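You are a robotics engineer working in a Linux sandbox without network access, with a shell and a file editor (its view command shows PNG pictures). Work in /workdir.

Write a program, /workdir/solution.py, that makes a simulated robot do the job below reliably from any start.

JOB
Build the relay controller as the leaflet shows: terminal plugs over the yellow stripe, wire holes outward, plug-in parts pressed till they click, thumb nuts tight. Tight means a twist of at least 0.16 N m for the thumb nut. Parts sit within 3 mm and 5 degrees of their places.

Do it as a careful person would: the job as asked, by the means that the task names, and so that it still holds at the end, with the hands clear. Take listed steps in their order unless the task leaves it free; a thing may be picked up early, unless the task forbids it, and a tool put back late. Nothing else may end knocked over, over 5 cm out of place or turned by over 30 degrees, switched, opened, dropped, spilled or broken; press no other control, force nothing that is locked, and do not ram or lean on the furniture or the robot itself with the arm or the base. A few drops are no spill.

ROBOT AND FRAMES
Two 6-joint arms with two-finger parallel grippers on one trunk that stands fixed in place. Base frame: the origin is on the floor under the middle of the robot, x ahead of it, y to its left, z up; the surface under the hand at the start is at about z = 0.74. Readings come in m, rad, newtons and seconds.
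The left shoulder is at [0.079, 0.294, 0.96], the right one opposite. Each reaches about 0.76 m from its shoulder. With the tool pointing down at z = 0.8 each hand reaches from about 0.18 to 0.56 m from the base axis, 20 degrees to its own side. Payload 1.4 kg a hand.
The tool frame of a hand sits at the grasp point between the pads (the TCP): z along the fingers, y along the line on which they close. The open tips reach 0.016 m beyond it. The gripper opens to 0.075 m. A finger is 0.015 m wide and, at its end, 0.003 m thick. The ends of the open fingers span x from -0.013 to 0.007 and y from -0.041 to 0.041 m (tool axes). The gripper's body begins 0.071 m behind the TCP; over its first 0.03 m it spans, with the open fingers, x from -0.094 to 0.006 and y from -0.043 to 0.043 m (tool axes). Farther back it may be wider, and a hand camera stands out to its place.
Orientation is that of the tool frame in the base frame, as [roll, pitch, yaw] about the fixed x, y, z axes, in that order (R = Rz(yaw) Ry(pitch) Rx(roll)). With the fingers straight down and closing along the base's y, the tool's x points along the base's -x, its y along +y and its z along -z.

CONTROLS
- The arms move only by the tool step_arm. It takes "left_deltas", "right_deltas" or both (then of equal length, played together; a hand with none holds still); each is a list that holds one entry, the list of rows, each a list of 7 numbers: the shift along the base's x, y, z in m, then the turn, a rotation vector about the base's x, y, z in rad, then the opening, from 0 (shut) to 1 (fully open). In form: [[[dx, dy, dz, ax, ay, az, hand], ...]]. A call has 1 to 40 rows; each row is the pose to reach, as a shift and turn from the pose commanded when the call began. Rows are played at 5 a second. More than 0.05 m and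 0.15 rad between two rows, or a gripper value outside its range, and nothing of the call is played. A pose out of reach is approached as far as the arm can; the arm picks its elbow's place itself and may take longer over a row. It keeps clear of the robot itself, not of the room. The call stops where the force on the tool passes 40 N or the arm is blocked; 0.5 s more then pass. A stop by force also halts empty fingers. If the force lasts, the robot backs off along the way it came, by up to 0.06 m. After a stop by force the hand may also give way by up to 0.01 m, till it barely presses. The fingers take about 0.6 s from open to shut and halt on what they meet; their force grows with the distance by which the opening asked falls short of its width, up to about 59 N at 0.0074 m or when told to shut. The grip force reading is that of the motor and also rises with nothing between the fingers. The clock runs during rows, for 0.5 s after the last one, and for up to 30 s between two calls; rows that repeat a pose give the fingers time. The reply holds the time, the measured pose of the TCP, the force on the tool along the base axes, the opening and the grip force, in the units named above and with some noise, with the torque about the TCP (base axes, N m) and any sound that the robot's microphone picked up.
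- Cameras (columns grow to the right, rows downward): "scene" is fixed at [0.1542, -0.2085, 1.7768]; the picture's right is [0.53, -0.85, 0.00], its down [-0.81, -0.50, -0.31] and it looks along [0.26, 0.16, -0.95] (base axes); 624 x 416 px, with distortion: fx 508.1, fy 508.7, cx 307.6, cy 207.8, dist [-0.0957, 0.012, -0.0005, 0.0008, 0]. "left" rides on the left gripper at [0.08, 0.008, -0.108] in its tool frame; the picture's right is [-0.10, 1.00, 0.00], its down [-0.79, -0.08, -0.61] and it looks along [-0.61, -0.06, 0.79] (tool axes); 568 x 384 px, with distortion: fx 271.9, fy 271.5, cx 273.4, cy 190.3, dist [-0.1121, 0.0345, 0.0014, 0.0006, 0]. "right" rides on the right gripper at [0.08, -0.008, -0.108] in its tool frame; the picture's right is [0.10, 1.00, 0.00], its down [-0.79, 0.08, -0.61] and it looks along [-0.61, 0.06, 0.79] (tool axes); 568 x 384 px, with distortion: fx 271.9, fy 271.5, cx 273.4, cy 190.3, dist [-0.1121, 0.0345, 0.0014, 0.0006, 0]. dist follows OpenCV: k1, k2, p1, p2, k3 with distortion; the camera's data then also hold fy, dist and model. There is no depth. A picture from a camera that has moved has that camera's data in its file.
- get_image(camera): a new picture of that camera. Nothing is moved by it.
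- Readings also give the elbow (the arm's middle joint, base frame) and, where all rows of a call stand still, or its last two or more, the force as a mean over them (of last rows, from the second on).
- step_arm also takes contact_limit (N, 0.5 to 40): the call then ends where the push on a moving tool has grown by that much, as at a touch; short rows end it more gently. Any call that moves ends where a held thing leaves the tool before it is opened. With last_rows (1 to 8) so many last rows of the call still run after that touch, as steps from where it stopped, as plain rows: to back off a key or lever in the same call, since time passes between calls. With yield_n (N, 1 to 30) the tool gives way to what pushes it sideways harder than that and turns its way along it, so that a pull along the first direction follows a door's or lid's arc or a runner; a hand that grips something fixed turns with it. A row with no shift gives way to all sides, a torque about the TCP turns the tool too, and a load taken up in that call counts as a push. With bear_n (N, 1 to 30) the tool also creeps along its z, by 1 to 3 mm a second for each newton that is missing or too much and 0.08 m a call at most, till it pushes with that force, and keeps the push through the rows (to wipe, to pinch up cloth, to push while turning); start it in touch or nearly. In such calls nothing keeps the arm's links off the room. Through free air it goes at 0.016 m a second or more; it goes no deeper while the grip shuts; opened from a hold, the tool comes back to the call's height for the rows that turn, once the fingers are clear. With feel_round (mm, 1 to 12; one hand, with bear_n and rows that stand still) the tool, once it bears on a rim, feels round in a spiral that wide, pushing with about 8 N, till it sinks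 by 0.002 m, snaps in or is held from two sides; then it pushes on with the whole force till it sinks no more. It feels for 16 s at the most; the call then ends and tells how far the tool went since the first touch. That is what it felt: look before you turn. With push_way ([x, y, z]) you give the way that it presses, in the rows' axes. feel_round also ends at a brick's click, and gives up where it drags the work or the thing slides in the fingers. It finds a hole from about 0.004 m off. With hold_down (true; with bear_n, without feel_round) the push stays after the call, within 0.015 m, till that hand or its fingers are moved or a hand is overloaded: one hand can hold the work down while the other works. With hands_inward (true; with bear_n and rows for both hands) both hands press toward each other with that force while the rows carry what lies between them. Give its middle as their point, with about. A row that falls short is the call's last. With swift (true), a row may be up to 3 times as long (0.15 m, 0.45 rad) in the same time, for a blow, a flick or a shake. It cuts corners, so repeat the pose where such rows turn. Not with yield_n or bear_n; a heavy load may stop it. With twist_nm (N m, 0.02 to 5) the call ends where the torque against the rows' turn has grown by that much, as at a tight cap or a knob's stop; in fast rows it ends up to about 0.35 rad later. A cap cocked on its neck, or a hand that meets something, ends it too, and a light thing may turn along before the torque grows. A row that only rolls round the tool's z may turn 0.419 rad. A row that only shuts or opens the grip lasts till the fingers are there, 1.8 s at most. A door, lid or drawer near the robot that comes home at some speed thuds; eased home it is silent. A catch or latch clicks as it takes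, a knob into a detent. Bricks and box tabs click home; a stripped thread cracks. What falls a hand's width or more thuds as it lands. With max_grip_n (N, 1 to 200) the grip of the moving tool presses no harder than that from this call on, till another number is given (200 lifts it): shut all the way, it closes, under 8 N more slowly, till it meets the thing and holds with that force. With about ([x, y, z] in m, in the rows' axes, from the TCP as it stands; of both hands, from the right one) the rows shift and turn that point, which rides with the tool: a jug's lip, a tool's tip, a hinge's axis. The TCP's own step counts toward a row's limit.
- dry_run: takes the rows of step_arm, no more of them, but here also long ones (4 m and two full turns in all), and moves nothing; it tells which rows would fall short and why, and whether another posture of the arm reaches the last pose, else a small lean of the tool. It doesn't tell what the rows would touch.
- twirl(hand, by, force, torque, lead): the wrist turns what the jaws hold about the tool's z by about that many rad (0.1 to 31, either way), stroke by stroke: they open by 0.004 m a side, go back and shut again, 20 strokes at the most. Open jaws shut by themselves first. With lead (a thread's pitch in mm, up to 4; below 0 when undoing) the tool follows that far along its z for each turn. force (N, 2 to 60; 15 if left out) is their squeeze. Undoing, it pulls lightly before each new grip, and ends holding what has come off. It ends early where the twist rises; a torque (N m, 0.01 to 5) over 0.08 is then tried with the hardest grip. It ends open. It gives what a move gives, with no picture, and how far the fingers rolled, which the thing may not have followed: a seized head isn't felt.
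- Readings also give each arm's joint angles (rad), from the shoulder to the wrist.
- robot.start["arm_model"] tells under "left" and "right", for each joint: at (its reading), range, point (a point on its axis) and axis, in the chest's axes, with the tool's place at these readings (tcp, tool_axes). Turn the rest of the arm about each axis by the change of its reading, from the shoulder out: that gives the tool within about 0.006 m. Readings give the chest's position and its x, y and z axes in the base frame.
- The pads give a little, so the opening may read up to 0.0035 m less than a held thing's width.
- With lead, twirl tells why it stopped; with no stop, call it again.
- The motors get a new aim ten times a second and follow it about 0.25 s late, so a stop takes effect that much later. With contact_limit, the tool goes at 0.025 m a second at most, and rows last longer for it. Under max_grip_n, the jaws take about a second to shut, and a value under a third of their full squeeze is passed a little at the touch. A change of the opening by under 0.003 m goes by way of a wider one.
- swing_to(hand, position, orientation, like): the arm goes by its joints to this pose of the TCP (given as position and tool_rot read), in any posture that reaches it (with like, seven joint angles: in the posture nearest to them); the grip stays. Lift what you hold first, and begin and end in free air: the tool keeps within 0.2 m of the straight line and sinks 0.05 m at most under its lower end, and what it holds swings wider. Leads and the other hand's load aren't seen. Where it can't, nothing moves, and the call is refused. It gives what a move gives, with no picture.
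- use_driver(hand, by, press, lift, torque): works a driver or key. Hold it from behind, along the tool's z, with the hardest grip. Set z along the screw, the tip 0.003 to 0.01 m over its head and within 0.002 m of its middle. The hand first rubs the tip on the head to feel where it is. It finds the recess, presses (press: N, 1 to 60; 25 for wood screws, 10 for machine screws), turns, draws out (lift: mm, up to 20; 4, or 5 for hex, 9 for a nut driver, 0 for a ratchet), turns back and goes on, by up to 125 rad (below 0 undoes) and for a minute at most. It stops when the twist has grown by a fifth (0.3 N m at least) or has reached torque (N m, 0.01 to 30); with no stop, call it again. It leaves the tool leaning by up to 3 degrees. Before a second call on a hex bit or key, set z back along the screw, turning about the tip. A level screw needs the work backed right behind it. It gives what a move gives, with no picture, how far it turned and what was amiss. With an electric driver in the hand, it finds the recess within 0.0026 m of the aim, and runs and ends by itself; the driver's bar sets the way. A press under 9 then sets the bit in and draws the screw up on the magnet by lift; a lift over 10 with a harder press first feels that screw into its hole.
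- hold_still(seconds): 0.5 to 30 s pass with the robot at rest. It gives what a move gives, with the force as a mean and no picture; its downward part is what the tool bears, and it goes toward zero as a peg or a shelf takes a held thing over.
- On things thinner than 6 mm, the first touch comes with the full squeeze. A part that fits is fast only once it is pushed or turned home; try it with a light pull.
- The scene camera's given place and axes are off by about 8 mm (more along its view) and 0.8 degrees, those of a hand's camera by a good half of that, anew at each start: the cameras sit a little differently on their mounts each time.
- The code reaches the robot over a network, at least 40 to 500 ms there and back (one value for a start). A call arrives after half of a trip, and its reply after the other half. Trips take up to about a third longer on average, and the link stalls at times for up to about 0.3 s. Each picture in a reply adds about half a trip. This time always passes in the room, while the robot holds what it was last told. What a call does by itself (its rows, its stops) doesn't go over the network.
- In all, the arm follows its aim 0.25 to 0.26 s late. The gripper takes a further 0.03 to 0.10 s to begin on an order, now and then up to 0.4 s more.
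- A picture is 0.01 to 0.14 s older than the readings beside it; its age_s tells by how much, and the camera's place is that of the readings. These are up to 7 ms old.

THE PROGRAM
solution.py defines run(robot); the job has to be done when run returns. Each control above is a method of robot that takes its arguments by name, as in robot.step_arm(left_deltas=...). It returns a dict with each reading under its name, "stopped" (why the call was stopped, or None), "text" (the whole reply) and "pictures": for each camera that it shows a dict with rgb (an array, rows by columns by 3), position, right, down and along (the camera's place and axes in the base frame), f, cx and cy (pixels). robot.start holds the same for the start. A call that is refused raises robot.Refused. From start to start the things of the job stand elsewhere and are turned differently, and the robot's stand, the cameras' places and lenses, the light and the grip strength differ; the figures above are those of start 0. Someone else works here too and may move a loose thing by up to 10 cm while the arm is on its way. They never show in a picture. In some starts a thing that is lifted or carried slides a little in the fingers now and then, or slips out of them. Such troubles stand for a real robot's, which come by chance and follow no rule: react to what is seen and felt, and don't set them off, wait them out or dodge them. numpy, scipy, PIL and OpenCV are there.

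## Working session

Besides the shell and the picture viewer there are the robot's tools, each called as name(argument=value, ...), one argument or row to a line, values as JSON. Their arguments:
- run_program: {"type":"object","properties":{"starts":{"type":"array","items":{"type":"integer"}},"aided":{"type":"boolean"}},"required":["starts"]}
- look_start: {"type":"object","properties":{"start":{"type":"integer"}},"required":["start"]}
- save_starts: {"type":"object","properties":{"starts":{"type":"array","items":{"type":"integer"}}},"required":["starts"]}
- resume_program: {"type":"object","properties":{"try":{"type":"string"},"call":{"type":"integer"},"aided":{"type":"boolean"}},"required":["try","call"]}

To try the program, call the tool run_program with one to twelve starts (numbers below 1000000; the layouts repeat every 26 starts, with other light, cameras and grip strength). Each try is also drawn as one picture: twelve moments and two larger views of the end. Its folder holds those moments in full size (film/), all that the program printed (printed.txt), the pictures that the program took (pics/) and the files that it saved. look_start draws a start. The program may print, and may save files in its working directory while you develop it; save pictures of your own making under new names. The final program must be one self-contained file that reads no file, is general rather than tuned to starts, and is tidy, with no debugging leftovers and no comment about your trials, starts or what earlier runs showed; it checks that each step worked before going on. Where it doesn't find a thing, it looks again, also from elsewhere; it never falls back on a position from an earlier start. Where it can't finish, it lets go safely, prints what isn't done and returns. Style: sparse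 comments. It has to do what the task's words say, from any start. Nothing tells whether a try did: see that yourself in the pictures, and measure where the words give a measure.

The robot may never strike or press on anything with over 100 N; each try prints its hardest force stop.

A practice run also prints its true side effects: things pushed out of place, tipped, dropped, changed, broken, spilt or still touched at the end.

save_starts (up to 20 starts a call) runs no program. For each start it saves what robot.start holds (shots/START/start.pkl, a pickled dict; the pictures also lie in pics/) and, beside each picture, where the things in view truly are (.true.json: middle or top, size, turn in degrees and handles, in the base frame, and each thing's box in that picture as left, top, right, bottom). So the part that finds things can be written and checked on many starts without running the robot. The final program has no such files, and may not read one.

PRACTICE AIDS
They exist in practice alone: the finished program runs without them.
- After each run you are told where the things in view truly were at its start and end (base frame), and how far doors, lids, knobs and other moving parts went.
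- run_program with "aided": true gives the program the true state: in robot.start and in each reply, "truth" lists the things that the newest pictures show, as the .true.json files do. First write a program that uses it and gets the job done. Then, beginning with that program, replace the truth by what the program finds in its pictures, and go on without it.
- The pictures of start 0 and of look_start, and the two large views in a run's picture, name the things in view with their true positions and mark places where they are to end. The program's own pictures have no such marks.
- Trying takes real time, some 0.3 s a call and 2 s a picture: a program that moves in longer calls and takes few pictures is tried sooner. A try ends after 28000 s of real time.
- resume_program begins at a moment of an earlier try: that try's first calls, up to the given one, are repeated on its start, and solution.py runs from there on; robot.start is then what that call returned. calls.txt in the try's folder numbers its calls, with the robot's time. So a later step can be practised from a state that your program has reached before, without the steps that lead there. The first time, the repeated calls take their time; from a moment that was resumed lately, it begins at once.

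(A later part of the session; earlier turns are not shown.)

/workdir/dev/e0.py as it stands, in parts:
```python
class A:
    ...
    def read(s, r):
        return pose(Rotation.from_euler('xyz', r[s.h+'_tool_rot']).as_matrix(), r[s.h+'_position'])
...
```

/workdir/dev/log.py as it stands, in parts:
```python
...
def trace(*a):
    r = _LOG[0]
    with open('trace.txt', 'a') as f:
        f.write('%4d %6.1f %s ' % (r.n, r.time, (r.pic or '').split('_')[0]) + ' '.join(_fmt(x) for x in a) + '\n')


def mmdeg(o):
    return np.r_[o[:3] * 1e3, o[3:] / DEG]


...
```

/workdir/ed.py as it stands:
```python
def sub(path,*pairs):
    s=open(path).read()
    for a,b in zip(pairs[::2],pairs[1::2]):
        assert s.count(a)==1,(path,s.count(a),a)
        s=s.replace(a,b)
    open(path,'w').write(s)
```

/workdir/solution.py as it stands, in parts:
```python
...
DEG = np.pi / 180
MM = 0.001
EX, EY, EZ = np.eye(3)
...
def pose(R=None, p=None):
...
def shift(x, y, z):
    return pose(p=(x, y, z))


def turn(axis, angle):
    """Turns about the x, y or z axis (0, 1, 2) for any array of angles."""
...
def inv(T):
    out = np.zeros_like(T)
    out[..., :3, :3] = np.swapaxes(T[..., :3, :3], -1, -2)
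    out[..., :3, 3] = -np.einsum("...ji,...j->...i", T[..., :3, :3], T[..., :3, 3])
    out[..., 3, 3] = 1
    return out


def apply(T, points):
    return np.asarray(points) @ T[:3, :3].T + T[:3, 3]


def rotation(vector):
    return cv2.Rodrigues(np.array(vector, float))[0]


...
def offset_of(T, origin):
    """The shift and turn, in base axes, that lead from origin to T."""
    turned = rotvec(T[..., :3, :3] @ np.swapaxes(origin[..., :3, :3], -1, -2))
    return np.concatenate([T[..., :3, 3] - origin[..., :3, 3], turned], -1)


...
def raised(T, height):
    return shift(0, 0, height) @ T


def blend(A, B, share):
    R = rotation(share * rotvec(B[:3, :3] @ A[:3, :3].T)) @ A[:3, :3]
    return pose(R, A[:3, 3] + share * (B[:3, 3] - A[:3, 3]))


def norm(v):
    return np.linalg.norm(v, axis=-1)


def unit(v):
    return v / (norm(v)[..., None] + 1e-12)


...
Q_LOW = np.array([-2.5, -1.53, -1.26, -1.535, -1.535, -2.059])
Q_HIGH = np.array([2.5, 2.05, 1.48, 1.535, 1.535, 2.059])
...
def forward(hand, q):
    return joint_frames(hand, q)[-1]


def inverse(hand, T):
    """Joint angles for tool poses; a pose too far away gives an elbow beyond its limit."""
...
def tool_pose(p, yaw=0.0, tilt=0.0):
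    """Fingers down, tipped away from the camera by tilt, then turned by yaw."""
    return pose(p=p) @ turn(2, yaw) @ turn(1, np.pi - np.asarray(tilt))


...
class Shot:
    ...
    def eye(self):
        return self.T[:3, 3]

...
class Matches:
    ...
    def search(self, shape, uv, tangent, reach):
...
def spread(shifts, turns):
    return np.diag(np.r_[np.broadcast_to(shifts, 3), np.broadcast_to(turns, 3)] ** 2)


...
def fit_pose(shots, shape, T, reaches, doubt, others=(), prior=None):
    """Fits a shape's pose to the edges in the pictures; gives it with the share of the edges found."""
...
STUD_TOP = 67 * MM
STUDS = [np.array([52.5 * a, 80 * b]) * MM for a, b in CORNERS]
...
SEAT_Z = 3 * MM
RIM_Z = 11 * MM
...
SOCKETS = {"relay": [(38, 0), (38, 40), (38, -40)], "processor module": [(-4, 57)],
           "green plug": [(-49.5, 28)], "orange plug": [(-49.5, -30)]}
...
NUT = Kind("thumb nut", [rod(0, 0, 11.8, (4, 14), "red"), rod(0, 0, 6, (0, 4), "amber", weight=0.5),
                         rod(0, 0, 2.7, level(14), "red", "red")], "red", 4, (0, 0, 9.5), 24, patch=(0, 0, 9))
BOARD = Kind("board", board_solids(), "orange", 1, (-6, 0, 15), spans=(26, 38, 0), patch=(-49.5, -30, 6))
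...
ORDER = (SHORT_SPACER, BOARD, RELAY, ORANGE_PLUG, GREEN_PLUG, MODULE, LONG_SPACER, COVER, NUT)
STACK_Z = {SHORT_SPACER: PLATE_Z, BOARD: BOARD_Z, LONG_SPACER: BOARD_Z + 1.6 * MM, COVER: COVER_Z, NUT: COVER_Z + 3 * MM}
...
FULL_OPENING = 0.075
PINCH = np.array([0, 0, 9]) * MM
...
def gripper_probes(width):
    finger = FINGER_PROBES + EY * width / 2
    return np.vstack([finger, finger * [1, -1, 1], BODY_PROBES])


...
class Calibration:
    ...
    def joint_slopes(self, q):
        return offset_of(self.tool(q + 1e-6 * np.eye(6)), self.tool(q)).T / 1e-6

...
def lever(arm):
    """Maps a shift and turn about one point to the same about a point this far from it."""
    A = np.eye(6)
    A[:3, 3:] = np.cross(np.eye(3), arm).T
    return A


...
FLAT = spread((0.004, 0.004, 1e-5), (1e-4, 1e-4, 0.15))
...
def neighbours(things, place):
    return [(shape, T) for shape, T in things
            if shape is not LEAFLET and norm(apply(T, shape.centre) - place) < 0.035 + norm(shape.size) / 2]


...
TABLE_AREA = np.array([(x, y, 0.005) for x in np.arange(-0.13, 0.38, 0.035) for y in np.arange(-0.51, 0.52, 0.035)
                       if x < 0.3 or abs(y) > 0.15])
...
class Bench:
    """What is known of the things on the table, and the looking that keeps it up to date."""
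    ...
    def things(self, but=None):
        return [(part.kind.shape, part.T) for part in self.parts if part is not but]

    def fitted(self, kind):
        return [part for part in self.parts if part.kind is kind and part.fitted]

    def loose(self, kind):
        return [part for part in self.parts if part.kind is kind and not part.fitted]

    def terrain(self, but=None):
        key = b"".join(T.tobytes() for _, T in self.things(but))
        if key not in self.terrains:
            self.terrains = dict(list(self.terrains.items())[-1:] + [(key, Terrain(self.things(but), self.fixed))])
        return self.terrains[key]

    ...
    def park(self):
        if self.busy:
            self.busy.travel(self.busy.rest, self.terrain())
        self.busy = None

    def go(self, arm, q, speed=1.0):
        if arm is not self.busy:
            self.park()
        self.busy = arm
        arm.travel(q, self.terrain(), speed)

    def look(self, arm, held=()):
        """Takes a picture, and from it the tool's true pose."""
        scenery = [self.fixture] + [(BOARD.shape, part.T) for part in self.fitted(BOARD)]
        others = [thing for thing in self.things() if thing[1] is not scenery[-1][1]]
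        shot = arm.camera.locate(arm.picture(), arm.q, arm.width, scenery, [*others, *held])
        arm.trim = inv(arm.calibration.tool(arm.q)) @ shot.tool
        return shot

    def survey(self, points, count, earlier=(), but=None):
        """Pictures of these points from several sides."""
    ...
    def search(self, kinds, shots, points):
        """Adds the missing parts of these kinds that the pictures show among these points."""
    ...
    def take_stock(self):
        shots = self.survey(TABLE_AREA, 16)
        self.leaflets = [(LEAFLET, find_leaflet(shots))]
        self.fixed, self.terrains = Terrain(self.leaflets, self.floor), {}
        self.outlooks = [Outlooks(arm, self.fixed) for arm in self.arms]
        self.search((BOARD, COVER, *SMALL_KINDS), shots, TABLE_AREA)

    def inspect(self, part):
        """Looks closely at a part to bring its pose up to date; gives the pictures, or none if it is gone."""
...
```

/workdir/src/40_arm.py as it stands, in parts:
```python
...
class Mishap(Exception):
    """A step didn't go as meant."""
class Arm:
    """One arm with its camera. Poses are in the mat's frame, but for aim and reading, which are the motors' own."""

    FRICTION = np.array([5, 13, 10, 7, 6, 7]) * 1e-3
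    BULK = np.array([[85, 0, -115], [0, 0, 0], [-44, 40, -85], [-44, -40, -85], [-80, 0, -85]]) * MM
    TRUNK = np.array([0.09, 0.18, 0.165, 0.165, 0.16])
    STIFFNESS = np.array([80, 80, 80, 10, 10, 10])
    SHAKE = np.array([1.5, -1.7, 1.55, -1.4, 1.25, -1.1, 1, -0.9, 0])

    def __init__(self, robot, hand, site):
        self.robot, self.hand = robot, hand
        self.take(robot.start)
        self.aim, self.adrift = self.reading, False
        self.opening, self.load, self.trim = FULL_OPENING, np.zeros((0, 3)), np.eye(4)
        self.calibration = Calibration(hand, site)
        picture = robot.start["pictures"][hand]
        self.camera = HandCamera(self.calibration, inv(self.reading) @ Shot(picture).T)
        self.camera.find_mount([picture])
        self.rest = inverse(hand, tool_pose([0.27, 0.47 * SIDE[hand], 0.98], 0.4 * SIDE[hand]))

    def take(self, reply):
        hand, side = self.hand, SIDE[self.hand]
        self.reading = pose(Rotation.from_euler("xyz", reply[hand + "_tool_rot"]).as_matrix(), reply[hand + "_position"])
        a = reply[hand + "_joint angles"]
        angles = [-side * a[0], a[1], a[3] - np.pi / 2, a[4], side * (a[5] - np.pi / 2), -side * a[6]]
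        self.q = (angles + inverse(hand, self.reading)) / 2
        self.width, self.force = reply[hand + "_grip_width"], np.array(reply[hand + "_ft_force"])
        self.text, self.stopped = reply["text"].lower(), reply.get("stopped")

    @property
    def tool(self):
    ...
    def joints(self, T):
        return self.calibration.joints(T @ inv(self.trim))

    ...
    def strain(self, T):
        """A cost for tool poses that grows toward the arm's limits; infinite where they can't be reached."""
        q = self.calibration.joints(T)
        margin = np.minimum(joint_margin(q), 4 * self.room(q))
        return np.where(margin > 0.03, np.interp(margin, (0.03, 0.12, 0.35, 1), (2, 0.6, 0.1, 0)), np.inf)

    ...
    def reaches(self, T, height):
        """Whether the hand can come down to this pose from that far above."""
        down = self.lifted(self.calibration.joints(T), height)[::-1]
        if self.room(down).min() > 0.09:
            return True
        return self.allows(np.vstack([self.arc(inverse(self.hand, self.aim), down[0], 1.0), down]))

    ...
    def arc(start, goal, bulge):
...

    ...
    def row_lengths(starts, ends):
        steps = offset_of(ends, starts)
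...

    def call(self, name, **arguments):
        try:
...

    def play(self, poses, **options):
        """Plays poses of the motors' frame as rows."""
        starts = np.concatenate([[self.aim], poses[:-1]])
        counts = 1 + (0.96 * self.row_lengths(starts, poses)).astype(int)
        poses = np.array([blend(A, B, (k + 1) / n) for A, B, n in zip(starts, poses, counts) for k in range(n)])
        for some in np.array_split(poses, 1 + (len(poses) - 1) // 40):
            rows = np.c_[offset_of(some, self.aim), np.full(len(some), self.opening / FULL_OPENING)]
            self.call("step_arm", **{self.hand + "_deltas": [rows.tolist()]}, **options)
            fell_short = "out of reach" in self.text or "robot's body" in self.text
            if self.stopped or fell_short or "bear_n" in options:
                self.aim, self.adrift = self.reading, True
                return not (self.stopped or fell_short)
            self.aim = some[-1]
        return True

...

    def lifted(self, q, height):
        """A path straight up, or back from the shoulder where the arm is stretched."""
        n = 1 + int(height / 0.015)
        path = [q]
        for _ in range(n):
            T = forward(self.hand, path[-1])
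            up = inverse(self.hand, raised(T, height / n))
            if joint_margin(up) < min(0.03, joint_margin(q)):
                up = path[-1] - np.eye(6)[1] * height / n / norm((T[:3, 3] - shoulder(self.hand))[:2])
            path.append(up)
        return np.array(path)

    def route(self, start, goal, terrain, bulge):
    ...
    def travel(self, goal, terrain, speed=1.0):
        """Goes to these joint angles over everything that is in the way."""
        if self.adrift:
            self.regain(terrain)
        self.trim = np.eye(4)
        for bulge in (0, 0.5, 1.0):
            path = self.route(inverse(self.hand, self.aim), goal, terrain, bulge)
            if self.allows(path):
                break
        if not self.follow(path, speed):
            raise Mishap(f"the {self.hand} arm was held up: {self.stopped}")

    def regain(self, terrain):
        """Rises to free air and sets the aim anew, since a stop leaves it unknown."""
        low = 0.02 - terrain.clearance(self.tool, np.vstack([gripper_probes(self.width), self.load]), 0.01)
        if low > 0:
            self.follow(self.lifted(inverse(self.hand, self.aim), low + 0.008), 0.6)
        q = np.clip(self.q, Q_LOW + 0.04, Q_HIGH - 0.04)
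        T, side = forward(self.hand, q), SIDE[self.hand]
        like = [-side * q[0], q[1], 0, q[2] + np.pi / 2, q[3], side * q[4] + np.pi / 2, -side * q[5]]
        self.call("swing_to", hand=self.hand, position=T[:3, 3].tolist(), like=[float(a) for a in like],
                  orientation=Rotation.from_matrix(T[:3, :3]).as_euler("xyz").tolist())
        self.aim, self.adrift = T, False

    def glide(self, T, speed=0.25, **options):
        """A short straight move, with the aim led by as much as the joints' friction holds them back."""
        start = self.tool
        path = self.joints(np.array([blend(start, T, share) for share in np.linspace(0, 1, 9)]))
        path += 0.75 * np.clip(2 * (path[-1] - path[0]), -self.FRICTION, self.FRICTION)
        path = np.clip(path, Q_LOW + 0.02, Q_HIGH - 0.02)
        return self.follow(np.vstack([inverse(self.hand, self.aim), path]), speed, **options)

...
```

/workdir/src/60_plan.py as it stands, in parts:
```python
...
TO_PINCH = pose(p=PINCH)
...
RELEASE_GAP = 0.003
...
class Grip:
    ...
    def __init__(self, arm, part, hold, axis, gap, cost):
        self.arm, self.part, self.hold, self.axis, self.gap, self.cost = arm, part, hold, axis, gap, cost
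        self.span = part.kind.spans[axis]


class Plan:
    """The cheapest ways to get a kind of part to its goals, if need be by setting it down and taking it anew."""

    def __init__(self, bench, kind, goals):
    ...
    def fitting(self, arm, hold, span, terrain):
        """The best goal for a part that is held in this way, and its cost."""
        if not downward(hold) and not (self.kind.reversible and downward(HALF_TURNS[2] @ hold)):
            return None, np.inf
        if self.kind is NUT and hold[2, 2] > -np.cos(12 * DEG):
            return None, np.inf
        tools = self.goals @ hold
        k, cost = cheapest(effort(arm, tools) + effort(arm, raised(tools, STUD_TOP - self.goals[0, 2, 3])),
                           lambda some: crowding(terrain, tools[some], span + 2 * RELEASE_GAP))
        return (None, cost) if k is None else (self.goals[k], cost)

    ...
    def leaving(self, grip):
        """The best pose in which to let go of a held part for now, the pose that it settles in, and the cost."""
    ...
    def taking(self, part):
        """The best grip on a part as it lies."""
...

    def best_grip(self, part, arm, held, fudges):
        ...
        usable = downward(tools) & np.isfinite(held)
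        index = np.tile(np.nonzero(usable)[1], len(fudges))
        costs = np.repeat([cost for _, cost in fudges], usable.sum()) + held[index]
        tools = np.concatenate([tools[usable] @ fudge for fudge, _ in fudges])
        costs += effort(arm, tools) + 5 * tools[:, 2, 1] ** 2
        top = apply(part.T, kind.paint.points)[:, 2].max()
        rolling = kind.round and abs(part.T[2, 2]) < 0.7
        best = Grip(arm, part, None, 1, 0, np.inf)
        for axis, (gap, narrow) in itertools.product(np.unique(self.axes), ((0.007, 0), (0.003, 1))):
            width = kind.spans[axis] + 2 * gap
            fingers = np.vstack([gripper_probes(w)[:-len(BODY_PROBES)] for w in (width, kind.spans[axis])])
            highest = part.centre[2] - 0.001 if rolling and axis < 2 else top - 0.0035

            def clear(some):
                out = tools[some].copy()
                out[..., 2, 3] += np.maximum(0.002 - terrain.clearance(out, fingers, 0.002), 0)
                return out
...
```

```bash
cd /workdir && python3 - <<'E'
from ed import sub
s=open('src/40_arm.py').read()
a=s.index('    def play(self'); b=s.index('    def lifted(self')
s=s[:a]+'''    def play(self, aims, **options):
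        """Plays aims for the joints as rows; False if the call was cut short."""
        poses = forward(self.hand, np.clip(aims, Q_LOW + 0.015, Q_HIGH - 0.015))
        starts = np.concatenate([[self.aim], poses[:-1]])
        counts = 1 + (self.row_lengths(starts, poses) / (3.1 if options.get("swift") else 1.04)).astype(int)
        poses = np.array([blend(A, B, (k + 1) / n) for A, B, n in zip(starts, poses, counts) for k in range(n)])
        for some in np.array_split(poses, 1 + (len(poses) - 1) // 40):
            rows = np.c_[offset_of(some, self.aim), np.full(len(some), self.opening / FULL_OPENING)]
            self.call("step_arm", **{self.hand + "_deltas": [rows.tolist()]}, **options)
            if self.stopped or "out of reach" in self.text or "robot's body" in self.text:
                trace("CUT", self.stopped, self.text[-200:].replace(chr(10), ' '))
                self.aim, self.adrift = self.reading, True
                return False
            self.aim = some[-1]
        return True

    def paced(self, path, speed):
        """Aims along a path that start and end gently, and lead by as much as friction holds the joints back."""
        poses = forward(self.hand, path)
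        way = np.r_[0, np.cumsum(self.row_lengths(poses[:-1], poses[1:]) + 1e-9)]
        for n in itertools.count(1):
            paces = np.minimum(speed, 0.4 * np.minimum(np.arange(n, 0, -1), np.arange(n) + 1))
            if paces.sum() >= way[-1]:
                break
        stations = np.cumsum(paces) * way[-1] / paces.sum()
        aims, lead = np.column_stack([np.interp(stations, way, a) for a in path.T]), 0
        for k, step in enumerate(np.diff(aims, axis=0, prepend=path[:1])):
            lead = np.clip(lead + 4 * step, -self.FRICTION, self.FRICTION)
            aims[k] += 0.85 * lead
        return aims

    def follow(self, path, speed=1.0, **options):
        return self.play(self.paced(path, speed), **options)

'''+s[b:]
a=s.index('    def glide(self')
s=s[:a]+'''    def line(self, T):
        start = self.tool
        return np.vstack([self.q, self.joints(np.array([blend(start, T, k / 8) for k in range(1, 9)]))])

    def glide(self, T, speed=0.15):
        return self.follow(self.line(T), speed)

    def settle(self, T):
        """Goes to a pose close by, in free air, and shakes the friction out of the joints."""
        path = self.line(T)
        return self.play(np.vstack([self.paced(path, 0.3), path[-1] + self.SHAKE[:, None] * self.FRICTION]))

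    def bearing(self, q, force, point):
        """How far the aims have to lead the joints for such a force at this point."""
        J = lever(point - self.calibration.tool(q)[:3, 3]) @ self.calibration.joint_slopes(q)
        return force @ J[:3] / self.STIFFNESS

    def push(self, newtons, point):
        """Presses straight down on what the hand touches, rocking it a little, and eases off again."""
        down = np.array([0.3, 0.6, 0.85, 1, 1, 1, 1, 1, 0.6, 0.25, 0.08])
        rock = np.zeros((len(down), 2))
        rock[3:7] = (0.1, 0), (-0.1, 0), (0, 0.1), (0, -0.1)
        return self.play(self.q + self.bearing(self.q, newtons * np.c_[rock, -down], point))

    def grip(self, opening, **options):
        self.opening = min(opening, FULL_OPENING)
        return self.play([self.q] * (5 if opening == 0 else 2), **options)

    def picture(self):
        return self.robot.get_image(camera=self.hand)["pictures"][self.hand]
'''
s=s.replace("path = self.route(inverse(self.hand, self.aim), goal","path = self.route(self.q, goal").replace("self.lifted(inverse(self.hand, self.aim), low","self.lifted(self.q, low").replace("self.arc(inverse(self.hand, self.aim), down[0]","self.arc(self.q, down[0]")
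s=s.replace("FRICTION = np.array([5, 13, 10, 7, 6, 7])","FRICTION = np.array([5, 13, 10, 7, 7, 7])").replace("SHAKE = np.array([1.5, -1.7, 1.55, -1.4, 1.25, -1.1, 1, -0.9, 0])","SHAKE = np.array([-1.5, 1.55, -1.45, 1.3, -1.2, 1.05, -0.9, 0])")
s=s.replace('''        self.robot, self.hand = robot, hand
''','''        self.robot, self.hand, self.heard = robot, hand, ""
''').replace('''reply.get("stopped")
''','''reply.get("stopped")
        self.heard += "".join(line for line in self.text.splitlines() if line.startswith("heard"))
''')
open('src/40_arm.py','w').write(s)
sub('src/60_plan.py','''        if self.kind is NUT and hold[2, 2] > -np.cos(12 * DEG):
''','''        if self.kind is NUT and hold[2, 2] > -np.cos(23 * DEG):
''','((0.007, 0), (0.003, 1))','((0.011, 0), (0.007, 0.3), (0.003, 1.3))')
E
cat > src/70_job.py <<'E'


# ---------------------------------------------------------------- handling parts

SQUEEZE = 45
PLUMB = spread((1e-5, 1e-5, 0.003), 1e-4)


def track(bench, arm, part, doubt=FLAT):
    """Brings a part's pose up to date from where the hand is."""
    shot = bench.look(arm)
    others = neighbours([bench.fixture, *bench.things(part)], part.centre)
    T, share = fit_pose([shot], part.kind.shape, part.T, (6, 3, 2), doubt, others)
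    rating = share * part.kind.paint.rating([shot], T, others)
    trace('track', shot.share, rating, mmdeg(offset_of(T, part.T)))
    if rating < 0.15:
        raise Mishap(f"the {part.kind.name} isn't where it was")
    part.T = T


def sense(bench, grip, grounded=False):
    """Looks how a held part sits in the fingers: it may have shifted along the ground, or else slid down."""
    arm, kind = grip.arm, grip.part.kind
    if abs(arm.width - grip.span) > 0.005:
        raise Mishap(f"the {kind.name} isn't in the fingers")
    shot = bench.look(arm, [(kind.shape, grip.T)])
    across = arm.tool[:3, 1]
    ahead = unit(np.cross(across, EZ))
    axes = np.kron(np.eye(2), np.column_stack([ahead, across, np.cross(ahead, across)]))
    doubt = spread((0.002, 0.001, 0.0001) if grounded else (0.0001, 0.0005, 0.002), (0.004, 0.03, 0.01))
    T, share = fit_pose([shot], kind.shape, grip.T, (6, 3, 2), axes @ doubt @ axes.T)
    trace('sense', shot.share, share, kind.paint.rating([shot], T), mmdeg(offset_of(inv(arm.tool) @ T, inv(grip.hold))), T)
    grip.hold = inv(T) @ arm.tool
    return shot


def pick(bench, grip):
    arm, part, kind = grip.arm, grip.part, grip.part.kind
    tool = part.T @ grip.hold
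    depth = apply(part.T, kind.paint.points)[:, 2].max() - apply(tool, gripper_probes(grip.span))[:, 2].min()
    arm.opening = grip.span + 2 * grip.gap
    bench.go(arm, arm.lifted(arm.calibration.joints(tool), depth + 0.018)[-1])
    drift = np.zeros(3)
    for _ in range(4):
        track(bench, arm, part)
        tool = part.T @ grip.hold
        down = arm.lifted(arm.joints(pose(p=-drift) @ tool), depth + 0.01)[::-1]
        arm.follow(np.vstack([arm.q, down]), 0.15)
        miss = apply(arm.tool, PINCH) - apply(tool, PINCH)
        trace('down', miss @ tool[:3, :3] * 1e3)
        if miss[2] < 0.005 and norm(miss) < 0.007:
            break
        drift += 0.7 * miss * (1, 1, 0)
        arm.follow(arm.lifted(arm.q, 0.015), 0.3)
    else:
        raise Mishap(f"the fingers don't get round the {kind.name}")
    track(bench, arm, part)
    for _ in range(3):
        tool = part.T @ grip.hold
        miss = (apply(arm.tool, PINCH) - apply(tool, PINCH)) @ tool[:3, :3]
        trace('miss', miss * 1e3)
        if (abs(miss) < (0.002, 0.003, 0.002)).all():
            break
        arm.glide(tool, 0.04)
    arm.grip(0, max_grip_n=200 if kind.large else SQUEEZE)
    trace('gripped', arm.width * 1e3, grip.span * 1e3)
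    seat = inv(arm.tool) @ part.T
    across = unit(EY - seat[:3, 2] * seat[1, 2]) if kind.round and grip.axis < 2 else seat[:3, grip.axis]
    pinch = apply(seat, kind.pinch if grip.axis < 2 else kind.shape.centre)
    squaring = pose(rotation(np.cross(across * np.sign(across[1]), EY)), pinch * (1, 0, 1)) @ pose(p=-pinch)
    grip.hold = inv(squaring @ seat)
    sense(bench, grip, grounded=True)
    bench.parts.remove(part)
    arm.load = apply(inv(grip.hold), np.vstack([kind.paint.points, kind.shape.corners]))


def release(bench, grip, T):
    grip.arm.grip(grip.span + 2 * RELEASE_GAP)
    grip.arm.load, grip.part.T = np.zeros((0, 3)), T
    grip.arm.follow(grip.arm.lifted(grip.arm.q, 0.02), 0.2)
    bench.parts.append(grip.part)


def set_down(bench, grip, T, rest):
    arm = grip.arm
    bench.go(arm, arm.lifted(arm.calibration.joints(T @ grip.hold), 0.022)[-1])
    sense(bench, grip)
    arm.glide(raised(T, -0.003) @ grip.hold, 0.1)
    trace('set', mmdeg(offset_of(grip.T, T)))
    release(bench, grip, rest)


def dives(bench, grip, entry, count=14):
    """Lowers a held part onto its mate time after time, each time where it most likely fits; yields where it lands."""
    arm = grip.arm
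    spots = np.mgrid[-14:15, -14:15, :1][..., 0].transpose(1, 2, 0) * 0.5 * MM
    belief, drift = (1 + (norm(spots) / 0.002) ** 2) ** -2, np.zeros(3)
    for attempt in range(count):
        spot = spots.reshape(-1, 3)[ndimage.gaussian_filter(belief, 2).argmax()]
        target = pose(p=spot - drift) @ entry
        if attempt:
            arm.follow(arm.lifted(arm.q, max(entry[2, 3] - grip.T[2, 3], 0) + 0.006), 0.2)
        arm.settle(raised(target, 0.007) @ grip.hold)
        if attempt % 3 == 0:
            sense(bench, grip)
        trace('over', mmdeg(offset_of(grip.T, target)))
        arm.follow(np.vstack([arm.q, arm.joints(np.array([raised(target, z) @ grip.hold for z in (0.004, -0.009)]))]), 0.06)
        landed = grip.T[:3, 3] - entry[:3, 3]
        trace('dive', attempt, spot[:2] * 1e3, drift[:2] * 1e3, landed * 1e3)
        yield landed
        landed = landed * (1, 1, 0)
        belief *= 1 - 0.85 * np.exp(-(norm(spots - landed) / 0.0017) ** 4)
        drift += (landed - spot) / min(attempt + 1.5, 3)


def lower(bench, grip, goal):
    """Slides a part down its studs."""
    arm = grip.arm
    arm.glide(raised(goal, -0.004) @ grip.hold)
    for newtons in (5, 8, 12, 0):
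        trace('lowered', mmdeg(offset_of(grip.T, goal)))
        if grip.T[2, 3] - goal[2, 3] < 0.0015 or not newtons:
            break
        arm.push(newtons, grip.T[:3, 3])
        arm.settle(raised(goal, -0.004) @ grip.hold)
    sense(bench, grip)
    return norm(grip.T[:3, 3] - goal[:3, 3]) < 0.004


def press(grip, goal):
    """Presses a part into its socket, harder each time, till it clicks."""
    for newtons in (10, 17, 24, 32):
        grip.arm.push(newtons, grip.T[:3, 3])
        trace('press', newtons, mmdeg(offset_of(grip.T, goal)), grip.arm.heard)
        if "snap" in grip.arm.heard or "click" in grip.arm.heard:
            return True
    return False


def stroke_of(arm, place, hold):
    """The longest run of a nut's poses, turning clockwise, that the arm can follow with this hold."""
    poses = pose(p=place) @ turn(2, -np.arange(144) * 5 * DEG)
    runs, count = ndimage.label(arm.strain(poses @ hold) < 1.5)
    return poses[runs == 1 + np.bincount(runs)[1:].argmax()] if count else poses[:0]


def turn_nut(arm, tools, speed, newtons):
    """Turns what the fingers hold along these poses, bearing down a little."""
    aims = arm.paced(np.vstack([arm.q, arm.joints(tools)]), speed)
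    aims += [arm.bearing(q, -newtons * EZ, apply(tools[0], PINCH)) for q in aims]
    arm.play(aims, swift=True)


def start_nut(grip, entry):
    """Gives a nut its first turn and tries with a light pull whether the thread has caught."""
    arm = grip.arm
    place = np.r_[entry[:2, 3], grip.T[2, 3]]
    turn_nut(arm, stroke_of(arm, place, grip.hold) @ grip.hold, 1.0, 3)
    before = grip.T
    arm.glide(raised(arm.tool, 0.012), 0.1)
    trace('started', before, grip.T, arm.heard)
    return grip.T[2, 3] - before[2, 3] < 0.004


def tighten(bench, arm, part):
    """Runs a started nut down, stroke by stroke."""
    tilts = np.array([0, 10, -10, 20, -20]) * DEG
    holds = tool_pose(0.0115 * EZ, 0, tilts) @ inv(TO_PINCH)
    hold = max(holds, key=lambda hold: len(stroke_of(arm, part.T[:3, 3], hold)) - 40 * abs(hold[2, 0]))
    for n in range(30):
        tools = stroke_of(arm, part.T[:3, 3], hold) @ hold
        arm.grip(0.044)
        arm.follow(np.vstack([arm.q, arm.joints(tools[::-1])]), 2.2, swift=True)
        track(bench, arm, part, PLUMB)
        trace('back', mmdeg(offset_of(arm.tool, tools[0])), part.T[2, 3] * 1e3)
        arm.grip(0, max_grip_n=12)
        turn_nut(arm, tools, 1.8, 1)
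        lag = inverse(arm.hand, arm.aim) - arm.q
        trace('stroke', len(tools) * 5, arm.width * 1e3, mmdeg(offset_of(arm.tool, tools[-1])), lag * 1e3, np.array(arm.robot.last[arm.hand + '_moment']) * 100, arm.heard)
        if part.T[2, 3] < STACK_Z[NUT] + 0.001 and abs(lag[5]) > 0.02:
            break
    arm.grip(0.044)
    arm.follow(np.vstack([arm.q, arm.joints(tools[:-20:-1])]), 2.2, swift=True)
    arm.grip(0, max_grip_n=200)
    centre = pose(p=part.T[:3, 3]); start = arm.tool
    for angle in (0.02, 0.04, 0.06, 0.09, 0.12, 0.16, 0.2, 0.3, 0.45, 0.7)[:4 if len(bench.fitted(NUT)) % 2 else 10]:
        arm.play(arm.joints(centre @ turn(2, -angle) @ inv(centre) @ start)[None].repeat(2, 0))
        lag = inverse(arm.hand, arm.aim) - arm.q
        trace('final', angle, offset_of(arm.tool, start)[5], lag * 1e3, np.array(arm.robot.last[arm.hand + '_moment']) * 100, arm.heard)
    arm.grip(0.044)


def fit(bench, grip, goal):
    arm, part, kind = grip.arm, grip.part, grip.part.kind
    plugs_in = kind.name in SOCKETS
    entry = raised(goal, RIM_Z - SEAT_Z if plugs_in else STUD_TOP - goal[2, 3])
    if kind is NUT:
        entry = stroke_of(arm, entry[:3, 3], grip.hold)[0]
    bench.go(arm, arm.lifted(arm.calibration.joints(entry @ grip.hold), 0.018)[-1])
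    sense(bench, grip)
    arm.heard = ""
    for landed in dives(bench, grip, entry):
        if kind is NUT:
            if (landed[2] < -0.0007 or norm(landed[:2]) < 0.0013) and start_nut(grip, entry):
                arm.load, part.T = np.zeros((0, 3)), raised(entry, -0.002)
                bench.parts.append(part)
                tighten(bench, arm, part)
                break
        elif landed[2] < -0.003 and (press(grip, goal) if plugs_in else lower(bench, grip, goal)):
            release(bench, grip, goal)
            break
    else:
        return False
    part.fitted = True
    return True


# ---------------------------------------------------------------- the job

def open_goals(bench, kind):
    if kind.name in SOCKETS:
        board = bench.fitted(BOARD)[0].T
        goals = [board @ shift(x * MM, y * MM, SEAT_Z) for x, y in SOCKETS[kind.name]]
    else:
        goals = [shift(x, y, STACK_Z[kind]) for x, y in ([(0, 0)] if kind.large else STUDS)]
    return [T for T in goals if all(norm(T[:2, 3] - part.T[:2, 3]) > 0.01 for part in bench.fitted(kind))]


def look_around(bench, kind, place):
    near = TABLE_AREA[norm((TABLE_AREA - place)[:, :2]) < 0.13]
    bench.search([kind], bench.survey(near, 4), near)


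def advance(bench, kind):
    """Takes one part of this kind a step further."""
    if not bench.loose(kind):
        bench.search([kind], bench.survey(TABLE_AREA, 16), TABLE_AREA)
        return
    plan = Plan(bench, kind, open_goals(bench, kind))
    part = min(bench.loose(kind), key=lambda part: plan.taking(part).cost)
    if not bench.inspect(part):
        bench.parts.remove(part)
        look_around(bench, kind, part.centre)
        return
    grip = plan.taking(part)
    arm = grip.arm
    trace('====', kind.name, arm.hand, grip.cost, grip.gap, part.T, part.T @ grip.hold)
    try:
        pick(bench, grip)
        goal, cost = plan.fitting(arm, grip.hold, grip.span, bench.terrain())
        T, rest, detour = plan.leaving(grip)
        trace('goal', goal, cost, T, detour)
        if cost > detour or not fit(bench, grip, goal):
            set_down(bench, grip, T, rest)
    except Mishap as mishap:
        trace('MISHAP', mishap)
        arm.load = np.zeros((0, 3))
        arm.grip(grip.span + 2 * grip.gap)
        if part not in bench.parts:
            look_around(bench, kind, arm.tool[:3, 3])


def run(robot):
    bench = Bench(robot)
    bench.take_stock()
    for kind in ORDER:
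        for _ in range(3 * kind.count + 6):
            if open_goals(bench, kind):
                advance(bench, kind)
        if open_goals(bench, kind):
            print("Not done:", kind.name)
            break
    bench.survey(np.array([[0, 0, 0.05]]), 2)
    bench.park()
E
python3 - <<'E'
from ed import sub
sub('/workdir/src/60_plan.py','''        self.span = part.kind.spans[axis]
''','''        self.span = part.kind.spans[axis]

    @property
    def T(self):
        return self.arm.tool @ inv(self.hold)
''')
E
cat src/*.py dev/log.py > solution.py && python3 -c "import solution"
```

```text
(no output)
```

run_program(
  starts=[0,2,11,19,21,16],
  aided=true,
)

```text
start 0: the program ran to its end; ended at 747 s after 510 calls; force stops 0; side effects: none; picture: runs/012_start0/film.png
truly, at the start (base frame, m): short spacer middle [0.463, -0.242, 0.754], turned 123.0 degrees; long spacer middle [0.238, -0.048, 0.759], turned -54.0 degrees; short spacer middle [0.499, -0.149, 0.754], turned -11.0 degrees; long spacer middle [0.442, -0.313, 0.767], turned -42.0 degrees; short spacer middle [0.539, -0.111, 0.754], turned 79.0 degrees; long spacer middle [0.243, -0.197, 0.759], turned -44.0 degrees; short spacer middle [0.565, -0.162, 0.746], turned -2.0 degrees; long spacer middle [0.608, -0.339, 0.759], turned -75.0 degrees; main board middle [0.381, 0.374, 0.761], turned 174.0 degrees; clear cover middle [0.332, -0.25, 0.767], turned -90.0 degrees; plug-in relay middle [0.677, 0.229, 0.755], turned 83.0 degrees; plug-in relay middle [0.457, 0.206, 0.763], turned -5.0 degrees; plug-in relay middle [0.574, 0.088, 0.75], turned 0.0 degrees; green terminal plug middle [0.484, 0.078, 0.758], turned -27.0 degrees; orange terminal plug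 middle [0.533, -0.058, 0.758], turned -33.0 degrees; processor module middle [0.624, 0.273, 0.749], turned -14.0 degrees
truly, at the end (base frame, m): long spacer middle [0.294, 0.075, 0.786], turned -62.0 degrees; long spacer middle [0.399, -0.085, 0.786], turned -6.0 degrees; long spacer middle [0.399, 0.075, 0.786], turned -33.0 degrees; long spacer middle [0.294, -0.085, 0.786], turned 57.0 degrees; main board middle [0.347, -0.005, 0.778], turned -90.0 degrees; clear cover middle [0.332, -0.25, 0.767], turned -90.0 degrees; plug-in relay middle [0.385, -0.045, 0.785], turned 91.0 degrees; plug-in relay middle [0.385, 0.035, 0.785], turned 90.0 degrees; plug-in relay middle [0.385, -0.005, 0.785], turned -90.0 degrees; green terminal plug middle [0.298, 0.023, 0.78], turned -90.0 degrees; orange terminal plug middle [0.298, -0.035, 0.78], turned -90.0 degrees; processor module middle [0.343, 0.052, 0.779], turned -90.0 degrees; thumb nut middle [0.56, 0.242, 0.749], turned -179.0 degrees; thumb nut middle [0.547, 0.138, 0.755], turned 179.0 degrees; thumb nut middle [0.425, 0.129, 0.755], turned 19.0 degrees; thumb nut middle [0.498, -0.321, 0.755], turned 149.0 degrees
Not done: cover
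wall 775 calls 720 cpu 46

start 2: the program ran to its end; ended at 1482 s after 908 calls; force stops 0; side effects: none; picture: runs/012_start2/film.png
truly, at the start (base frame, m): short spacer middle [0.479, -0.028, 0.754], turned 28.0 degrees; long spacer middle [0.523, 0.043, 0.767], turned 141.0 degrees; short spacer middle [0.447, 0.115, 0.754], turned 77.0 degrees; long spacer middle [0.49, -0.233, 0.767], turned -28.0 degrees; short spacer middle [0.532, 0.077, 0.754], turned -70.0 degrees; long spacer middle [0.415, -0.113, 0.767], turned -19.0 degrees; short spacer middle [0.603, -0.266, 0.746], turned 129.0 degrees; long spacer middle [0.474, -0.092, 0.767], turned 179.0 degrees; main board middle [0.341, 0.416, 0.763], turned 122.0 degrees; clear cover middle [0.353, -0.294, 0.764], turned 53.0 degrees; plug-in relay middle [0.454, 0.165, 0.763], turned -26.0 degrees; plug-in relay middle [0.576, -0.039, 0.755], turned -14.0 degrees; plug-in relay middle [0.225, 0.232, 0.755], turned 149.0 degrees; green terminal plug middle [0.489, 0.366, 0.758], turned 57.0 degrees; orange terminal plug middle [0.53, -0.008, 0.758], turned 75.0 degrees; processor module middle [0.541, 0.212, 0.757], turned -109.0 degrees
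truly, at the end (base frame, m): long spacer middle [0.294, -0.035, 0.785], turned 111.0 degrees; long spacer middle [0.398, -0.035, 0.785], turned -2.0 degrees; long spacer middle [0.294, 0.125, 0.785], turned 22.0 degrees; main board middle [0.346, 0.045, 0.778], turned -90.0 degrees; clear cover middle [0.346, 0.045, 0.815], turned 90.0 degrees; plug-in relay middle [0.384, 0.085, 0.785], turned -90.0 degrees; plug-in relay middle [0.384, 0.005, 0.785], turned 91.0 degrees; plug-in relay middle [0.384, 0.045, 0.785], turned 90.0 degrees; green terminal plug middle [0.297, 0.073, 0.78], turned -90.0 degrees; orange terminal plug middle [0.297, 0.015, 0.78], turned -90.0 degrees; processor module middle [0.342, 0.102, 0.779], turned -90.0 degrees; thumb nut middle [0.294, 0.126, 0.815], turned -60.0 degrees; thumb nut middle [0.399, 0.125, 0.815], turned 24.0 degrees; thumb nut middle [0.239, 0.126, 0.747], turned -69.0 degrees; thumb nut middle [0.567, -0.239, 0.751], turned 82.0 degrees; label feeder middle [0.32, 0.822, 0.777], turned 180.0 degrees
Not done: thumb nut
wall 1880 calls 1814 cpu 64

start 11: the program ran to its end; ended at 2169 s after 1037 calls; force stops 0; side effects: none; picture: runs/012_start11/film.png
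truly, at the start (base frame, m): short spacer middle [0.442, 0.101, 0.754], turned 0.0 degrees; long spacer middle [0.452, -0.144, 0.767], turned 113.0 degrees; short spacer middle [0.565, 0.11, 0.746], turned -130.0 degrees; long spacer middle [0.496, -0.231, 0.767], turned -90.0 degrees; short spacer middle [0.565, -0.084, 0.746], turned -58.0 degrees; long spacer middle [0.521, -0.077, 0.767], turned -114.0 degrees; short spacer middle [0.344, -0.097, 0.754], turned -137.0 degrees; long spacer middle [0.479, -0.106, 0.767], turned 123.0 degrees; main board middle [0.301, 0.369, 0.767], turned 109.0 degrees; clear cover middle [0.318, -0.261, 0.766], turned 83.0 degrees; plug-in relay middle [0.624, 0.289, 0.755], turned -178.0 degrees; plug-in relay middle [0.423, 0.4, 0.763], turned 1.0 degrees; plug-in relay middle [0.462, 0.264, 0.763], turned 44.0 degrees; green terminal plug middle [0.456, 0.316, 0.758], turned -10.0 degrees; orange terminal plug middle [0.328, 0.222, 0.758], turned -8.0 degrees; processor module middle [0.479, 0.171, 0.757], turned -34.0 degrees
truly, at the end (base frame, m): long spacer middle [0.398, -0.034, 0.785], turned 135.0 degrees; long spacer middle [0.398, 0.125, 0.785], turned -94.0 degrees; long spacer middle [0.293, 0.126, 0.785], turned 148.0 degrees; main board middle [0.345, 0.045, 0.778], turned -90.0 degrees; clear cover middle [0.346, 0.046, 0.815], turned -90.0 degrees; plug-in relay middle [0.383, 0.005, 0.785], turned 89.0 degrees; plug-in relay middle [0.383, 0.085, 0.785], turned -90.0 degrees; plug-in relay middle [0.383, 0.045, 0.785], turned -90.0 degrees; green terminal plug middle [0.296, 0.073, 0.78], turned -90.0 degrees; orange terminal plug middle [0.296, 0.015, 0.78], turned -89.0 degrees; processor module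 middle [0.342, 0.102, 0.779], turned -90.0 degrees; thumb nut middle [0.399, 0.126, 0.815], turned 5.0 degrees; thumb nut middle [0.399, -0.034, 0.815], turned -42.0 degrees; thumb nut middle [0.294, 0.126, 0.815], turned 48.0 degrees; thumb nut middle [0.294, -0.034, 0.815], turned -35.0 degrees
wall 2873 calls 2799 cpu 68

start 19: the program ran to its end; ended at 2577 s after 1203 calls; force stops 0; side effects: none; picture: runs/012_start19/film.png
truly, at the start (base frame, m): short spacer middle [0.582, -0.144, 0.754], turned -69.0 degrees; long spacer middle [0.504, -0.287, 0.767], turned -57.0 degrees; short spacer middle [0.502, 0.001, 0.754], turned -101.0 degrees; long spacer middle [0.745, -0.296, 0.759], turned -106.0 degrees; short spacer middle [0.289, -0.319, 0.746], turned -178.0 degrees; long spacer middle [0.617, -0.354, 0.759], turned -90.0 degrees; short spacer middle [0.582, -0.195, 0.754], turned -42.0 degrees; long spacer middle [0.679, -0.398, 0.759], turned 140.0 degrees; main board middle [0.382, 0.19, 0.769], turned -90.0 degrees; clear cover middle [0.382, -0.3, 0.767], turned -90.0 degrees; plug-in relay middle [0.38, 0.074, 0.763], turned -84.0 degrees; plug-in relay middle [0.581, 0.082, 0.763], turned -8.0 degrees; plug-in relay middle [0.501, -0.146, 0.763], turned -66.0 degrees; green terminal plug middle [0.459, 0.332, 0.758], turned 110.0 degrees; orange terminal plug middle [0.624, 0.038, 0.75], turned -51.0 degrees; processor module middle [0.484, 0.133, 0.757], turned 89.0 degrees
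truly, at the end (base frame, m): short spacer middle [0.344, -0.135, 0.759], turned -161.0 degrees; long spacer middle [0.344, -0.135, 0.785], turned -73.0 degrees; long spacer middle [0.449, -0.136, 0.785], turned 100.0 degrees; short spacer middle [0.449, -0.136, 0.759], turned -37.0 degrees; long spacer middle [0.45, 0.024, 0.785], turned 174.0 degrees; main board middle [0.397, -0.055, 0.778], turned -90.0 degrees; clear cover middle [0.397, -0.056, 0.815], turned -90.0 degrees; plug-in relay middle [0.435, -0.055, 0.785], turned -90.0 degrees; plug-in relay middle [0.435, -0.015, 0.785], turned -89.0 degrees; plug-in relay middle [0.435, -0.095, 0.785], turned 90.0 degrees; green terminal plug middle [0.348, -0.027, 0.78], turned -89.0 degrees; orange terminal plug middle [0.348, -0.085, 0.78], turned -90.0 degrees; processor module middle [0.393, 0.002, 0.779], turned -90.0 degrees; thumb nut middle [0.345, -0.135, 0.815], turned -165.0 degrees; thumb nut middle [0.345, 0.025, 0.815], turned 147.0 degrees; thumb nut middle [0.45, 0.025, 0.815], turned -15.0 degrees
wall 3436 calls 3376 cpu 63

start 21: the program ran to its end; ended at 2079 s after 1086 calls; force stops 0; side effects: none; picture: runs/012_start21/film.png
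truly, at the start (base frame, m): short spacer middle [0.282, -0.266, 0.746], turned -16.0 degrees; long spacer middle [0.506, -0.352, 0.767], turned 82.0 degrees; short spacer middle [0.627, -0.25, 0.746], turned 168.0 degrees; long spacer middle [0.283, -0.17, 0.759], turned -169.0 degrees; short spacer middle [0.522, -0.448, 0.754], turned 65.0 degrees; long spacer middle [0.551, -0.188, 0.767], turned 72.0 degrees; short spacer middle [0.645, -0.388, 0.746], turned -134.0 degrees; long spacer middle [0.613, -0.072, 0.759], turned -62.0 degrees; main board middle [0.359, 0.247, 0.765], turned 92.0 degrees; clear cover middle [0.382, -0.35, 0.767], turned -90.0 degrees; plug-in relay middle [0.53, -0.085, 0.763], turned -42.0 degrees; plug-in relay middle [0.525, 0.195, 0.763], turned -62.0 degrees; plug-in relay middle [0.575, 0.298, 0.755], turned -94.0 degrees; green terminal plug middle [0.528, 0.039, 0.758], turned 106.0 degrees; orange terminal plug middle [0.47, 0.255, 0.758], turned -108.0 degrees; thumb nut middle [0.614, 0.259, 0.747], turned -173.0 degrees
truly, at the end (base frame, m): short spacer middle [0.343, -0.185, 0.759], turned -67.0 degrees; long spacer middle [0.343, -0.185, 0.785], turned 114.0 degrees; short spacer middle [0.344, -0.025, 0.759], turned 4.0 degrees; long spacer middle [0.344, -0.025, 0.785], turned -148.0 degrees; short spacer middle [0.449, -0.185, 0.759], turned 106.0 degrees; long spacer middle [0.448, -0.185, 0.785], turned 91.0 degrees; short spacer middle [0.449, -0.025, 0.759], turned -72.0 degrees; long spacer middle [0.449, -0.026, 0.785], turned -23.0 degrees; main board middle [0.396, -0.105, 0.778], turned -90.0 degrees; clear cover middle [0.396, -0.105, 0.815], turned -91.0 degrees; plug-in relay middle [0.434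, -0.145, 0.785], turned 90.0 degrees; plug-in relay middle [0.434, -0.065, 0.785], turned -90.0 degrees; plug-in relay middle [0.434, -0.105, 0.785], turned -91.0 degrees; green terminal plug middle [0.347, -0.077, 0.78], turned -90.0 degrees; orange terminal plug middle [0.347, -0.135, 0.78], turned -90.0 degrees; processor module middle [0.392, -0.048, 0.779], turned -90.0 degrees
wall 2707 calls 2645 cpu 63

start 16: the program ran to its end; ended at 422 s after 253 calls; force stops 0; side effects: none; picture: runs/012_start16/film.png
truly, at the start (base frame, m): short spacer middle [0.555, -0.405, 0.754], turned -151.0 degrees; long spacer middle [0.651, -0.115, 0.767], turned 142.0 degrees; short spacer middle [0.692, -0.414, 0.746], turned 74.0 degrees; long spacer middle [0.551, -0.128, 0.767], turned 27.0 degrees; short spacer middle [0.339, -0.292, 0.746], turned -58.0 degrees; long spacer middle [0.338, -0.191, 0.759], turned 66.0 degrees; short spacer middle [0.589, -0.318, 0.754], turned 33.0 degrees; long spacer middle [0.588, -0.393, 0.767], turned 0.0 degrees; main board middle [0.416, 0.257, 0.768], turned -91.0 degrees; clear cover middle [0.432, -0.3, 0.767], turned -90.0 degrees; plug-in relay middle [0.666, 0.22, 0.755], turned 11.0 degrees; plug-in relay middle [0.641, -0.03, 0.763], turned -160.0 degrees; plug-in relay middle [0.55, 0.334, 0.763], turned -104.0 degrees; green terminal plug middle [0.646, 0.01, 0.758], turned -14.0 degrees; orange terminal plug middle [0.606, 0.329, 0.758], turned 12.0 degrees; processor module middle [0.665, 0.174, 0.754], turned -99.0 degrees
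truly, at the end (base frame, m): short spacer middle [0.394, -0.135, 0.759], turned -87.0 degrees; long spacer middle [0.651, -0.115, 0.767], turned 142.0 degrees; long spacer middle [0.551, -0.128, 0.767], turned 27.0 degrees; short spacer middle [0.5, -0.135, 0.759], turned -173.0 degrees; long spacer middle [0.338, -0.191, 0.759], turned 66.0 degrees; short spacer middle [0.394, 0.024, 0.759], turned -92.0 degrees; long spacer middle [0.588, -0.393, 0.767], turned 0.0 degrees; main board middle [0.416, 0.257, 0.768], turned -91.0 degrees; clear cover middle [0.433, -0.302, 0.767], turned -89.0 degrees; plug-in relay middle [0.666, 0.22, 0.755], turned 11.0 degrees; plug-in relay middle [0.641, -0.03, 0.763], turned -160.0 degrees; plug-in relay middle [0.55, 0.334, 0.763], turned -104.0 degrees; green terminal plug middle [0.646, 0.01, 0.758], turned -14.0 degrees; orange terminal plug middle [0.606, 0.329, 0.758], turned 12.0 degrees; processor module middle [0.665, 0.174, 0.754], turned -99.0 degrees; thumb nut middle [0.566, -0.257, 0.755], turned -61.0 degrees
Not done: short spacer
wall 410 calls 367 cpu 34
```

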